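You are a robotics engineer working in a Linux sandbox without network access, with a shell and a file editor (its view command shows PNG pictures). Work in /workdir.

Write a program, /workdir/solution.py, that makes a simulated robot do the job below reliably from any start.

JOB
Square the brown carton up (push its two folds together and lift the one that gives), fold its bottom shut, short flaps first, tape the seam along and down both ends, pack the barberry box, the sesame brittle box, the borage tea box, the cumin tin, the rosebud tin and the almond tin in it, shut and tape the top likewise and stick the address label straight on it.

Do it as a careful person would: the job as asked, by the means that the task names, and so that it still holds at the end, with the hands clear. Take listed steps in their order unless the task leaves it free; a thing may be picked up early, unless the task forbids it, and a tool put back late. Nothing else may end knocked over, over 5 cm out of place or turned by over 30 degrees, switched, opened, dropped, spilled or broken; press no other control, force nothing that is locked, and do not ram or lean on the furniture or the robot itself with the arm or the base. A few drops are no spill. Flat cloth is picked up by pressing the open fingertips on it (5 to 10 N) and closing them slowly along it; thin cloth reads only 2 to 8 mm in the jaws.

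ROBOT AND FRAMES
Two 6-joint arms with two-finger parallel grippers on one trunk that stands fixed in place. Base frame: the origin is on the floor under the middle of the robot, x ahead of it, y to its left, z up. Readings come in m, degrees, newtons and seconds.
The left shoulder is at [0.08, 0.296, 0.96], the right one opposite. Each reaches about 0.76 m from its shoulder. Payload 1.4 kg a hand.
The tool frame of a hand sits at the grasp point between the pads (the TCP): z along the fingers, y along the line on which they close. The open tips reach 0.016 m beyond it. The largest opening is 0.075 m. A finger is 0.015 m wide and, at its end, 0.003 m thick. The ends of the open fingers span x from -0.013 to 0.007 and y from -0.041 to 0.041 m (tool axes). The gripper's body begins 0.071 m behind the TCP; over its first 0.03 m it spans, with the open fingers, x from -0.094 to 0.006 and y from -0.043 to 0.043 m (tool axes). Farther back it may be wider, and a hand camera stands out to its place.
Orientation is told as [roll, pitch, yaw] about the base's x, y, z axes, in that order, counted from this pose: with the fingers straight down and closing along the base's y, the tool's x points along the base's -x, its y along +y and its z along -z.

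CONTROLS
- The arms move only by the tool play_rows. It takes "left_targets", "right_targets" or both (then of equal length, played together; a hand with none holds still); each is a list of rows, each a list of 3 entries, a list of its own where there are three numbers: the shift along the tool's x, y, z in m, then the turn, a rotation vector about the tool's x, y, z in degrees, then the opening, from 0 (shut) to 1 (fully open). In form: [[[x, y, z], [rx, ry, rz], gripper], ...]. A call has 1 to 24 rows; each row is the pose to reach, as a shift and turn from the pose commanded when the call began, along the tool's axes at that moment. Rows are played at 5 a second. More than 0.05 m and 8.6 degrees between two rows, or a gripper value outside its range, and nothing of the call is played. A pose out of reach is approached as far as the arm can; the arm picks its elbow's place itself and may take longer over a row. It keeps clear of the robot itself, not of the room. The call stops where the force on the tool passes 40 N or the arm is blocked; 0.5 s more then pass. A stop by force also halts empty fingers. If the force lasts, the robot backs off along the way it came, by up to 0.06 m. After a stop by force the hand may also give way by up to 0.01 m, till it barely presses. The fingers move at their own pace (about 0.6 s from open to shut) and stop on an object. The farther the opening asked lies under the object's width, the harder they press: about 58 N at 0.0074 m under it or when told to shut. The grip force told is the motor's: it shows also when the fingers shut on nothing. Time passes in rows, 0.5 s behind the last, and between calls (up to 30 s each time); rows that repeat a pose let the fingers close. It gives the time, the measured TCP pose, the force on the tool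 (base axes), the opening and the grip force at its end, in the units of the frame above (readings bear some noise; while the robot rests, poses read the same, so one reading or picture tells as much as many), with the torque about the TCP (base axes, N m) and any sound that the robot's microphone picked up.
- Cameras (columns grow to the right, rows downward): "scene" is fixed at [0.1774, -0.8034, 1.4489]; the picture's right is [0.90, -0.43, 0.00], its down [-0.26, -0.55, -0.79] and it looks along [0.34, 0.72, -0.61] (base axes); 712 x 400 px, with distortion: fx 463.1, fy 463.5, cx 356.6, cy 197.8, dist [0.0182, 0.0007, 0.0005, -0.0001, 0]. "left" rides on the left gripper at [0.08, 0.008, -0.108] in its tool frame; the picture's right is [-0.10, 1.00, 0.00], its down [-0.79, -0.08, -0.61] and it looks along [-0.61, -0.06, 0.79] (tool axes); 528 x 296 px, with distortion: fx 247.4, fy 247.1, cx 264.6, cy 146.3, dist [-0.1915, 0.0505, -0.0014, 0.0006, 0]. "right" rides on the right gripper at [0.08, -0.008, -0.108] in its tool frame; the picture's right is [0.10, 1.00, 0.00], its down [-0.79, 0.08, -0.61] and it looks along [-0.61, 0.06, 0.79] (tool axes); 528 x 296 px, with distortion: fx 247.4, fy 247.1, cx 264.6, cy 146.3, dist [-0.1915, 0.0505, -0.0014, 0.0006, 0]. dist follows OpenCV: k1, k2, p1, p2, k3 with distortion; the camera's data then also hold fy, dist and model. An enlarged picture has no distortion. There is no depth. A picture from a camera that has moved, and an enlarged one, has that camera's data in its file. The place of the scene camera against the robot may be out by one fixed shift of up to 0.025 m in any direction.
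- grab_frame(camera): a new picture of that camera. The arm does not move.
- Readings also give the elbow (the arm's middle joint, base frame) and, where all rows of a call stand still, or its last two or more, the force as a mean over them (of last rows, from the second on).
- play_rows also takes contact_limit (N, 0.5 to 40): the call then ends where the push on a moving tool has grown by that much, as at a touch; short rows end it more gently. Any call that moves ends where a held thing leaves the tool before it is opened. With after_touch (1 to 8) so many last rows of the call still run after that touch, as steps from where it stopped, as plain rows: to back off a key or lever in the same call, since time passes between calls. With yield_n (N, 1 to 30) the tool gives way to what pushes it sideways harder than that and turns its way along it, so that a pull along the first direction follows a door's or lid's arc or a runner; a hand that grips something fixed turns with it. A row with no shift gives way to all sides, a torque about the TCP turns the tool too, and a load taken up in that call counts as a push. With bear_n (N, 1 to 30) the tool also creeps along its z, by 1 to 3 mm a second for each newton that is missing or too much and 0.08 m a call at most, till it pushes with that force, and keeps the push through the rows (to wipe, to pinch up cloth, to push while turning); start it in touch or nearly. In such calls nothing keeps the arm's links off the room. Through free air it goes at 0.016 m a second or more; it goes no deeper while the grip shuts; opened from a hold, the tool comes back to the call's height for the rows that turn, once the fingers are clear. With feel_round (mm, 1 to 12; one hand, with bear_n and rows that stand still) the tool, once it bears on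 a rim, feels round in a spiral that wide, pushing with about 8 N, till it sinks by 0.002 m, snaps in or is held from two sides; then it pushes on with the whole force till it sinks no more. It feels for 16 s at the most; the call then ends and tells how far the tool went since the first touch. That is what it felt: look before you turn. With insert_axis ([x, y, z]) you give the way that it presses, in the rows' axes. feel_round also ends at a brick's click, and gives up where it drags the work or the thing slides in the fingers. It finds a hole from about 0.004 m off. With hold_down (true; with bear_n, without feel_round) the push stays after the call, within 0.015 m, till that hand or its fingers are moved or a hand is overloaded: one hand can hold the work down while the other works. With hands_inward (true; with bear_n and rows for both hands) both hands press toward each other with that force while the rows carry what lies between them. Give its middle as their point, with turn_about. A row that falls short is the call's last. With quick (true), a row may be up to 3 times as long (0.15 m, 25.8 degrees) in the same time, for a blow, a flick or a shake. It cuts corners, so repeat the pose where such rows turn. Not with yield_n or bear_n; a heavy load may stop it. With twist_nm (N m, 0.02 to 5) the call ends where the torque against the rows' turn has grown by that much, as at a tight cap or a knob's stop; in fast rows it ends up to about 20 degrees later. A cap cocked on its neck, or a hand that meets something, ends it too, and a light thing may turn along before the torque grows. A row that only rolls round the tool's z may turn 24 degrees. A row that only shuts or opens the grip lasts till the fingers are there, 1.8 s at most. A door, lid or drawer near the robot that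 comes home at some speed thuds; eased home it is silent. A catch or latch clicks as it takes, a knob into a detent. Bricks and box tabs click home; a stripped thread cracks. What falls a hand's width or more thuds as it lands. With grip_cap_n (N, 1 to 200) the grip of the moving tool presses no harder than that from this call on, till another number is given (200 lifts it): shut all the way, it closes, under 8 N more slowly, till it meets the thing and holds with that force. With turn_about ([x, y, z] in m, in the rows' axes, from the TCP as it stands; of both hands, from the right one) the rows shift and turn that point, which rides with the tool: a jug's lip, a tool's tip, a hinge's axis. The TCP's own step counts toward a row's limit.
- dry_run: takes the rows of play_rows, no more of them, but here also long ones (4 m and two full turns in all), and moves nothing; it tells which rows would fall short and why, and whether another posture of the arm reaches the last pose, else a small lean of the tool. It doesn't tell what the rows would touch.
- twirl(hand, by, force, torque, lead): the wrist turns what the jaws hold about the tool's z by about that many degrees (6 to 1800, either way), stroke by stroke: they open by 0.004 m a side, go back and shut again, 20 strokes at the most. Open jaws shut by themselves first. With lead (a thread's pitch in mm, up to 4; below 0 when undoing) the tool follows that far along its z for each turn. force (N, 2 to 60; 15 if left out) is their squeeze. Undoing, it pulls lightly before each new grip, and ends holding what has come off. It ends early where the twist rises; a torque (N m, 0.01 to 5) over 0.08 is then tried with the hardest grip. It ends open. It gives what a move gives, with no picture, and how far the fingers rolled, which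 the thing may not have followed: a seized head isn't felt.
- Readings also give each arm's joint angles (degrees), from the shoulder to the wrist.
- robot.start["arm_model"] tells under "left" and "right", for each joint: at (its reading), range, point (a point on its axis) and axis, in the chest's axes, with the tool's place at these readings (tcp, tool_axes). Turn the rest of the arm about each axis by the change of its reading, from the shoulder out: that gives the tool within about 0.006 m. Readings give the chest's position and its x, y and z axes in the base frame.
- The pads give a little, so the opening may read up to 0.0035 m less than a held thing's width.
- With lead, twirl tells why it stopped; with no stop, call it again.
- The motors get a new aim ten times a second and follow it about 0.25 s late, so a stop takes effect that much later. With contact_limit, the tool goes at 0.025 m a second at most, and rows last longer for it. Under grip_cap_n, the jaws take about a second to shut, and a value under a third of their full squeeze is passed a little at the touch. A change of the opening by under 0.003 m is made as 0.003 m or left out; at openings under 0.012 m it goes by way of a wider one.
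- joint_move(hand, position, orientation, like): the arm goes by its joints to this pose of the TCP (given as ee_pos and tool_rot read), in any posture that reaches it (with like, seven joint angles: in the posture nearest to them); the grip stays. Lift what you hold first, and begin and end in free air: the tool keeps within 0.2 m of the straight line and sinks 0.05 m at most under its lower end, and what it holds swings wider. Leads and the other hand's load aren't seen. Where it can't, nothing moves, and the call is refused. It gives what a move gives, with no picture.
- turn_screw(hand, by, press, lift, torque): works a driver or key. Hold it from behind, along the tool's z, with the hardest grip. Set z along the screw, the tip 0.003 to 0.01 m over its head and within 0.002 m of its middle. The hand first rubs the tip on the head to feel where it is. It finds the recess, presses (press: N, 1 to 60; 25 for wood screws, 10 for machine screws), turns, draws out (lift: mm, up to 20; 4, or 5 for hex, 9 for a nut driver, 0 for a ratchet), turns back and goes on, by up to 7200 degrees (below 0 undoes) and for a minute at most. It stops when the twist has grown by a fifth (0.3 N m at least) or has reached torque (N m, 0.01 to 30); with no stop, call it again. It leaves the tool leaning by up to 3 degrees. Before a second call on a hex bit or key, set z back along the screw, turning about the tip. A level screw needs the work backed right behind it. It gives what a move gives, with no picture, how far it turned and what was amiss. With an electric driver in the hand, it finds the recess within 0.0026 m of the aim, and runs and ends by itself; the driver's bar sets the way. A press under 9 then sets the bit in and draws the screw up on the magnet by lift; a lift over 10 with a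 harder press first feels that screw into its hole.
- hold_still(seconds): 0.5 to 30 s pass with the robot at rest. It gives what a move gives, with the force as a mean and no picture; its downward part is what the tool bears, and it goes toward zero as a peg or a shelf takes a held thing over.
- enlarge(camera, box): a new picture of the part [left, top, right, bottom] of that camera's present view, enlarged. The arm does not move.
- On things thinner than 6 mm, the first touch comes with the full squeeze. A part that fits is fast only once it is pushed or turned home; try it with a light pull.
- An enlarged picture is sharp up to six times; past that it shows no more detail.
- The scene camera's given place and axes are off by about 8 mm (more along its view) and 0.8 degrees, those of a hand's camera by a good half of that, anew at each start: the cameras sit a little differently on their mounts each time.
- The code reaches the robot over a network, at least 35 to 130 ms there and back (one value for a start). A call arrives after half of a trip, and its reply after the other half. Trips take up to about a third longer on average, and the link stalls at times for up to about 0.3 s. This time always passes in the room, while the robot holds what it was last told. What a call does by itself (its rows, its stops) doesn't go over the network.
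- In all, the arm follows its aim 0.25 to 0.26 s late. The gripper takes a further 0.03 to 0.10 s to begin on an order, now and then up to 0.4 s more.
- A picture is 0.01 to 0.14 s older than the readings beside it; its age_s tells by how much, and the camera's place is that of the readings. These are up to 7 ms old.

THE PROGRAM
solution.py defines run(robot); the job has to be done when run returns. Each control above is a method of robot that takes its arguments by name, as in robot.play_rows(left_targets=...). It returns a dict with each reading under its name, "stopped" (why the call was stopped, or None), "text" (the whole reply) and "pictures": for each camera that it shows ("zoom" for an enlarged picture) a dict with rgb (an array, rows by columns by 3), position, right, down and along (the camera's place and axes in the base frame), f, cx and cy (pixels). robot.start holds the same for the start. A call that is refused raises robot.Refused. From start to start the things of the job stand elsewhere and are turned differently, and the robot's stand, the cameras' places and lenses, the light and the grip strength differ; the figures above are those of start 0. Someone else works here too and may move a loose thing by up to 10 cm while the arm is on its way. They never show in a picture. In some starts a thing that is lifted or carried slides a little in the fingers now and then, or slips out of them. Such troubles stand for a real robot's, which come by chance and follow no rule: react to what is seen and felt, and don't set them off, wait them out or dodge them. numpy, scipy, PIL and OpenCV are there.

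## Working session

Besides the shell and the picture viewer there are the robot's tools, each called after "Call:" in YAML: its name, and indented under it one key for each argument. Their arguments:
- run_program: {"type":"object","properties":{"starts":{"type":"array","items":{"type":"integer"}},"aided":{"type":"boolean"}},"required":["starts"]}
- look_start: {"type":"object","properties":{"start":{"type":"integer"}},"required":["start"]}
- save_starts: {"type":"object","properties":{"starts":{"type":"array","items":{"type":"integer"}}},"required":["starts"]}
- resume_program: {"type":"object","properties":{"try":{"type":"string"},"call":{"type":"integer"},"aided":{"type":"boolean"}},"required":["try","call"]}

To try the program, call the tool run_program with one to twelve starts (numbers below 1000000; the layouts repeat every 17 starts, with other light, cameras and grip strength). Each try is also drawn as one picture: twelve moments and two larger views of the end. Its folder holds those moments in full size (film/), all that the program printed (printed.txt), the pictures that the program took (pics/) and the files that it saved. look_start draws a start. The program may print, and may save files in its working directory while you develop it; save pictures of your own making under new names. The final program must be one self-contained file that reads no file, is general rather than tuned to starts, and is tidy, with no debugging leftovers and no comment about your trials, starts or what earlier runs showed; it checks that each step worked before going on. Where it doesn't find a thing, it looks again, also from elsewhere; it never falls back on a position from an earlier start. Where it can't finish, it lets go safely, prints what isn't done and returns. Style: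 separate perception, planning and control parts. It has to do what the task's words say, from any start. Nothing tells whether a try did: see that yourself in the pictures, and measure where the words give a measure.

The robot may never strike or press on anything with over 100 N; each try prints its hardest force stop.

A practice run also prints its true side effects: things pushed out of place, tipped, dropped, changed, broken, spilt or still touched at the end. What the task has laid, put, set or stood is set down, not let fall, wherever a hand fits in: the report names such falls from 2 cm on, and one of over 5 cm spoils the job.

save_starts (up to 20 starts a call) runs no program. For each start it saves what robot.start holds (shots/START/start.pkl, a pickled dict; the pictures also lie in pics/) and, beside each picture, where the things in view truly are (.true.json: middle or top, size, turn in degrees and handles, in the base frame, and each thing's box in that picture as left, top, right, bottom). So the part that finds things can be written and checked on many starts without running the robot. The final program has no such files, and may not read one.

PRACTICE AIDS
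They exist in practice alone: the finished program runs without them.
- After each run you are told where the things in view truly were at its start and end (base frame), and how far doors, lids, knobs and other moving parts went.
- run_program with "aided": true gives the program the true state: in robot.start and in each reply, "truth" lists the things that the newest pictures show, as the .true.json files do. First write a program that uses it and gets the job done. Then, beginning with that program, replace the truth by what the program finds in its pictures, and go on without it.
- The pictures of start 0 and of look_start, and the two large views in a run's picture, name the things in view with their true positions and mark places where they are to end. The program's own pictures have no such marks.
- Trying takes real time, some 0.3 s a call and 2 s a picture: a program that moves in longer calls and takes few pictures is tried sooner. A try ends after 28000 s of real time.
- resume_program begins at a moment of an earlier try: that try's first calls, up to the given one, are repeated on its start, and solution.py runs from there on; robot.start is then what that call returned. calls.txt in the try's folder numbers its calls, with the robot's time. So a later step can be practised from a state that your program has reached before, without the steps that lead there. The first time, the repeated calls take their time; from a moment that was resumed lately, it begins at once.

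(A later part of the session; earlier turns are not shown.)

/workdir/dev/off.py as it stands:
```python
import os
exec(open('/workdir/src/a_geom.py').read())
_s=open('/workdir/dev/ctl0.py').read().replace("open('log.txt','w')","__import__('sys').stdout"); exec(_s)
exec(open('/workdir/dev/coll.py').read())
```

View /workdir/view/a.png

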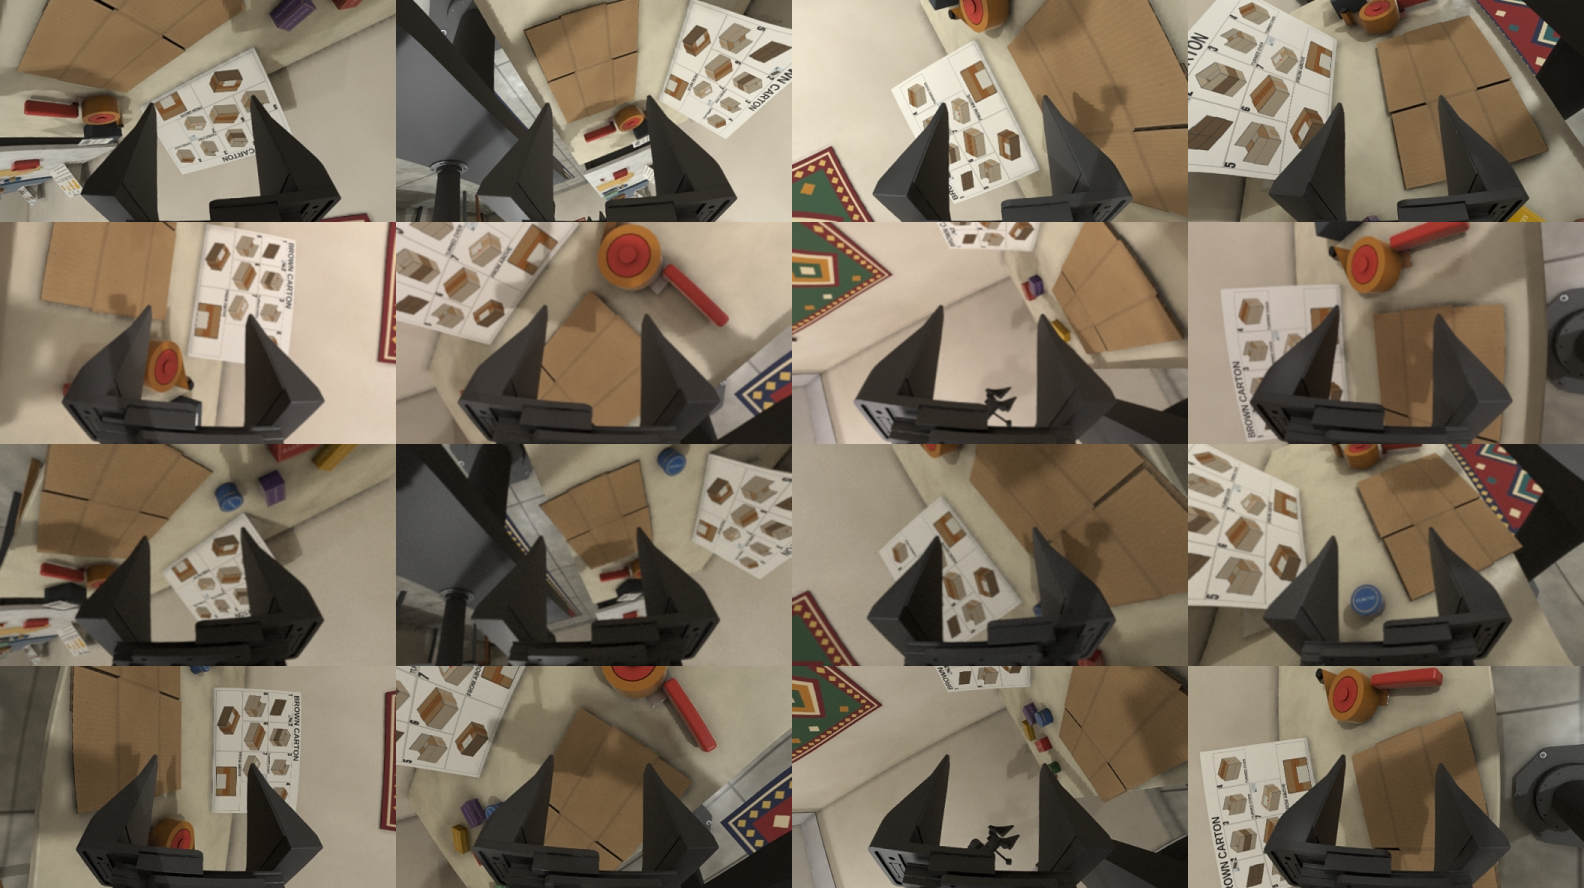

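```bash
cd /workdir && ls dev src && wc -l src/* dev/ctl0.py dev/coll.py dev/off.py
```

```text
dev:
base0.py
bp.py
c1.py
c2.py
c3.py
coll.py
ctl0.py
d1.py
e1.py
e2.py
e3.py
e4.py
fitb.py
fitb2.py
fitk.py
g1.py
g2.py
g3.py
g4.py
g5.py
k0.py
k1.py
l0.py
l1.py
l2.py
l3.py
log.sh
mk.sh
mont.py
mv.py
off.py
p0.py
res.py
s1.py
s2.py
show.py
t0.py
t1.py
t2.py
top.py

src:
a_geom.py
  172 src/a_geom.py
  279 dev/ctl0.py
   42 dev/coll.py
    4 dev/off.py
  497 total
```

```bash
cd /workdir && cat src/a_geom.py && cat dev/k1.py
```

```text
import math

import cv2
import numpy as np
from scipy import ndimage, optimize
from scipy.spatial.transform import Rotation

# ======================================================================================
# Geometry
# ======================================================================================

X, Y, Z = np.eye(3)
FINGERS_DOWN = np.diag([-1.0, 1.0, -1.0])
HANDS = ("left", "right")


def vec(*values):
    return np.array(values, float)


def unit(v):
    return np.asarray(v, float) / np.linalg.norm(v)


def sind(degrees):
    return math.sin(math.radians(degrees))


def cosd(degrees):
    return math.cos(math.radians(degrees))


def wrap(degrees, period=360.0):
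    return (degrees + period / 2) % period - period / 2


def heading(v):
    return math.degrees(math.atan2(v[1], v[0]))


def level(degrees):
    return vec(cosd(degrees), sind(degrees), 0.0)


def turn(axis, degrees):
    return Rotation.from_rotvec(unit(axis) * math.radians(degrees)).as_matrix()


def turn_vector(matrix):
    """The rotation vector of a matrix, in degrees."""
    return Rotation.from_matrix(matrix[:3, :3]).as_rotvec(degrees=True)


def pose(position=(0.0, 0.0, 0.0), axes=np.eye(3)):
    result = np.eye(4)
    result[:3, :3], result[:3, 3] = axes, position
    return result


def inverse(p):
    return pose(-p[:3, :3].T @ p[:3, 3], p[:3, :3].T)


def apply(p, points):
    return np.asarray(points, float) @ p[:3, :3].T + p[:3, 3]


def shifted(p, shift):
    return pose(p[:3, 3] + shift, p[:3, :3])


def turned_about(p, point, axis, degrees):
    r = turn(axis, degrees)
    return pose(point + r @ (p[:3, 3] - point), r @ p[:3, :3])


def blend(a, b, share):
    step = Rotation.from_rotvec(turn_vector(a[:3, :3].T @ b[:3, :3]) * share, degrees=True)
    return pose(a[:3, 3] + (b[:3, 3] - a[:3, 3]) * share, a[:3, :3] @ step.as_matrix())


def gap(a, b):
    """Distance and angle between two poses."""
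    return np.linalg.norm(a[:3, 3] - b[:3, 3]), np.linalg.norm(turn_vector(a[:3, :3].T @ b[:3, :3]))


def tool_axes(along, camera_side):
    """Tool axes with the fingers along one direction and the camera toward another."""
    z = unit(along)
    x = unit(camera_side - z * (z @ camera_side))
    return np.column_stack([x, np.cross(z, x), z])


def from_angles(roll, pitch, yaw):
    return Rotation.from_euler("xyz", [roll, pitch, yaw], degrees=True).as_matrix() @ FINGERS_DOWN


# ======================================================================================
# The arms' kinematics: base yaw, shoulder, elbow, wrist pitch, wrist yaw, roll
# ======================================================================================

ARM_BASE = {"left": vec(0.06, 0.3, 0.96), "right": vec(0.06, -0.3, 0.96)}
SHOULDER_OUT, UPPER_ARM, FOREARM, FOREARM_BEND, WRIST_LINK = 0.02, 0.264, 0.2524, 13.77, 0.074
WRIST_TO_TCP = vec(0.044, 0.0, 0.1666)
JOINT_LOW = vec(-140, -88, 2, -88, -88, -118)
JOINT_HIGH = vec(140, 118, 175, 88, 88, 118)


def joints_for(hand, p):
    """Joint angles for a tool pose, and how many degrees they keep from their limits."""
    wrist = p[:3, 3] - p[:3, :3] @ WRIST_TO_TCP - ARM_BASE[hand]
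    yaw = heading(wrist)
    out, side = level(yaw), level(yaw + 90)
    z = p[:3, 2]
    swing = math.degrees(math.asin(max(-1.0, min(1.0, z @ side))))
    pitch = math.degrees(math.atan2(z @ out, z[2]))
    pitch += 360 * (pitch < -60)
    r = wrist @ out - SHOULDER_OUT - WRIST_LINK * sind(pitch)
    h = wrist[2] - WRIST_LINK * cosd(pitch)
    cosine = (r * r + h * h - UPPER_ARM ** 2 - FOREARM ** 2) / (2 * UPPER_ARM * FOREARM)
    bend = math.degrees(math.acos(max(-1.0, min(1.0, cosine))))
    shoulder = math.degrees(math.atan2(r, h) - math.atan2(FOREARM * sind(bend), UPPER_ARM + FOREARM * cosd(bend)))
    elbow = bend + FOREARM_BEND
    x0 = -sind(pitch) * Z + cosd(pitch) * out
    roll = math.degrees(math.atan2(np.cross(z, x0) @ p[:3, 0], x0 @ p[:3, 0]))
    q = vec(yaw, shoulder, elbow, pitch - shoulder - elbow, swing, roll)
    stretch = (UPPER_ARM + FOREARM - math.hypot(r, h)) * 1000
    return q, min(np.min(q - JOINT_LOW), np.min(JOINT_HIGH - q), stretch)


def arm_frames(hand, q):
    """Shoulder, elbow, wrist pitch and wrist points, and the tool pose, for joint angles."""
    out, side = level(q[0]), level(q[0] + 90)

    def link(angle):
        return sind(angle) * out + cosd(angle) * Z

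    pitch = q[1] + q[2] + q[3]
    shoulder = ARM_BASE[hand] + SHOULDER_OUT * out
    elbow = shoulder + UPPER_ARM * link(q[1])
    knuckle = elbow + FOREARM * link(q[1] + q[2] - FOREARM_BEND)
    wrist = knuckle + WRIST_LINK * link(pitch)
    z = cosd(q[4]) * link(pitch) + sind(q[4]) * side
    x0 = link(pitch + 90)
    x = cosd(q[5]) * x0 + sind(q[5]) * np.cross(z, x0)
    axes = np.column_stack([x, np.cross(z, x), z])
    return np.array([shoulder, elbow, knuckle, wrist]), pose(wrist + axes @ WRIST_TO_TCP, axes)


def reach_margin(hand, poses):
    return min(joints_for(hand, p)[1] for p in poses)


JOINT_STIFFNESS = vec(78, 78, 78, 11, 11, 10)


def jacobian(hand, q):
    here = arm_frames(hand, q)[1]
    columns = []
    for step in np.eye(6) * 0.01:
        there = arm_frames(hand, q + step)[1]
        columns.append(np.r_[np.degrees(there[:3, 3] - here[:3, 3]), turn_vector(there[:3, :3] @ here[:3, :3].T)])
    return np.column_stack(columns) / 0.01


def loaded(hand, p, force, point=None):
    """The command under which the soft arm, held at the pose p, exerts a force at a point."""
    q = joints_for(hand, p)[0]
    lever = 0.016 * p[:3, 2] if point is None else point - p[:3, 3]
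    torques = jacobian(hand, q).T @ np.r_[force, np.cross(lever, force)]
    return arm_frames(hand, q + np.degrees(torques / JOINT_STIFFNESS))[1]

QS={'left': [[-20.0, 19.0, 73.0, 67.0, 7.0, -10.0], [-38.0, -11.0, 126.0, 30.0, 15.0, 3.0], [-56.0, 11.0, 119.0, 78.0, 71.0, -19.0], [-52.0, 13.0, 134.0, 8.0, 75.0, 20.0], [-57.0, -36.0, 160.0, -18.0, 47.0, 84.0], [-56.0, 9.0, 166.0, -63.0, 53.0, 55.0], [2.0, 1.0, 136.0, 1.0, 2.0, 61.0], [-37.0, 13.0, 102.0, 19.0, 30.0, 105.0], [-7.0, -15.0, 108.0, 69.0, -17.0, 87.0], [-27.0, -55.0, 147.0, 33.0, 10.0, 64.0], [23.0, -35.0, 159.0, 22.0, -51.0, 96.0], [25.0, 27.0, 98.0, 45.0, -62.0, 92.0], [-5.0, 45.0, 55.0, 76.0, -41.0, 108.0], [32.0, 4.0, 125.0, 78.0, -78.0, 22.0], [14.0, -5.0, 152.0, -3.0, -76.0, -31.0], [-25.0, -40.0, 156.0, -3.0, -24.0, -63.0], [-53.0, 7.0, 132.0, -13.0, 11.0, -93.0], [-23.0, 25.0, 103.0, 12.0, -44.0, -87.0], [2.0, -10.0, 121.0, 56.0, -56.0, -66.0], [25.0, 40.0, 105.0, 1.0, -79.0, -110.0], [20.0, 12.0, 166.0, -72.0, -69.0, -108.0], [-59.0, 23.0, 100.0, 56.0, 25.0, -104.0], [-60.0, 54.0, 46.0, 78.0, 40.0, -98.0], [4.0, 51.0, 69.0, 76.0, -66.0, -60.0], [-51.0, 56.0, 45.0, 56.0, 67.0, 99.0], [29.0, 14.0, 165.0, -64.0, -66.0, 109.0]], 'right': [[11.0, 13.0, 89.0, 69.0, 41.0, 20.0], [-22.0, 16.0, 126.0, 69.0, 71.0, 54.0], [26.0, 6.0, 121.0, 14.0, 45.0, 75.0], [-9.0, -27.0, 161.0, -2.0, 46.0, 81.0], [-21.0, 6.0, 166.0, -59.0, 77.0, 83.0], [7.0, 45.0, 103.0, -37.0, 79.0, 93.0], [42.0, 2.0, 160.0, -59.0, -4.0, 99.0], [48.0, 17.0, 123.0, -4.0, -27.0, 86.0], [50.0, -23.0, 132.0, 36.0, -16.0, 40.0], [39.0, 8.0, 126.0, -3.0, 0.0, -6.0], [17.0, -37.0, 156.0, 5.0, 5.0, -45.0], [32.0, 0.0, 119.0, 37.0, -26.0, -96.0], [46.0, -31.0, 157.0, -4.0, -29.0, -110.0], [60.0, -2.0, 163.0, -45.0, -79.0, -70.0], [42.0, 31.0, 112.0, -21.0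, -31.0, -106.0], [32.0, 21.0, 149.0, -59.0, -26.0, -83.0], [5.0, 19.0, 123.0, -5.0, 54.0, -14.0], [-9.0, 17.0, 156.0, -71.0, 62.0, -88.0], [-20.0, -25.0, 153.0, -5.0, 59.0, -91.0], [-6.0, 13.0, 96.0, 46.0, 39.0, -103.0], [14.0, 37.0, 50.0, 80.0, 24.0, -42.0], [52.0, 62.0, 30.0, 73.0, -16.0, -45.0], [57.0, 50.0, 63.0, 37.0, -70.0, -78.0], [51.0, 21.0, 105.0, 66.0, -46.0, -12.0], [54.0, 22.0, 72.0, 61.0, -13.0, 77.0], [23.0, 46.0, 55.0, 61.0, 62.0, 64.0]]}
def run(robot):
    A=Arms(robot); A.strict=False; D=[]
    park=lambda h: arm_frames(h,vec(SG[h]*50,-20,110,60,0,0))[1]
    def grab(cam,box=None):
        r=A.look(cam,box); D.append((cam,r['pictures']['zoom' if box else cam],{k:v for k,v in A.last.items() if k not in('text','pictures')},r.get('truth')))
    A.move(left=park('left'),right=park('right'),joint=True); grab('scene')
    for h in HANDS:
        for q in QS[h]:
            T=arm_frames(h,np.array(q))[1]; P=A.jline(h,A.cmd[h],T)
            if min(apply(p,(0,0,.016))[2] for p in P)<0.84: P=[shifted(p,Z*max(0,0.85-apply(p,(0,0,.016))[2])) for p in P]
            A.play({h:P}); grab(h)
        A.move(**{h:park(h)},joint=True)
    for b in([0,0,356,200],[356,0,711,200],[0,200,356,399],[356,200,711,399],[178,100,534,300]): grab('scene',b)
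    pickle.dump(D,open('cal.pkl','wb'))
```

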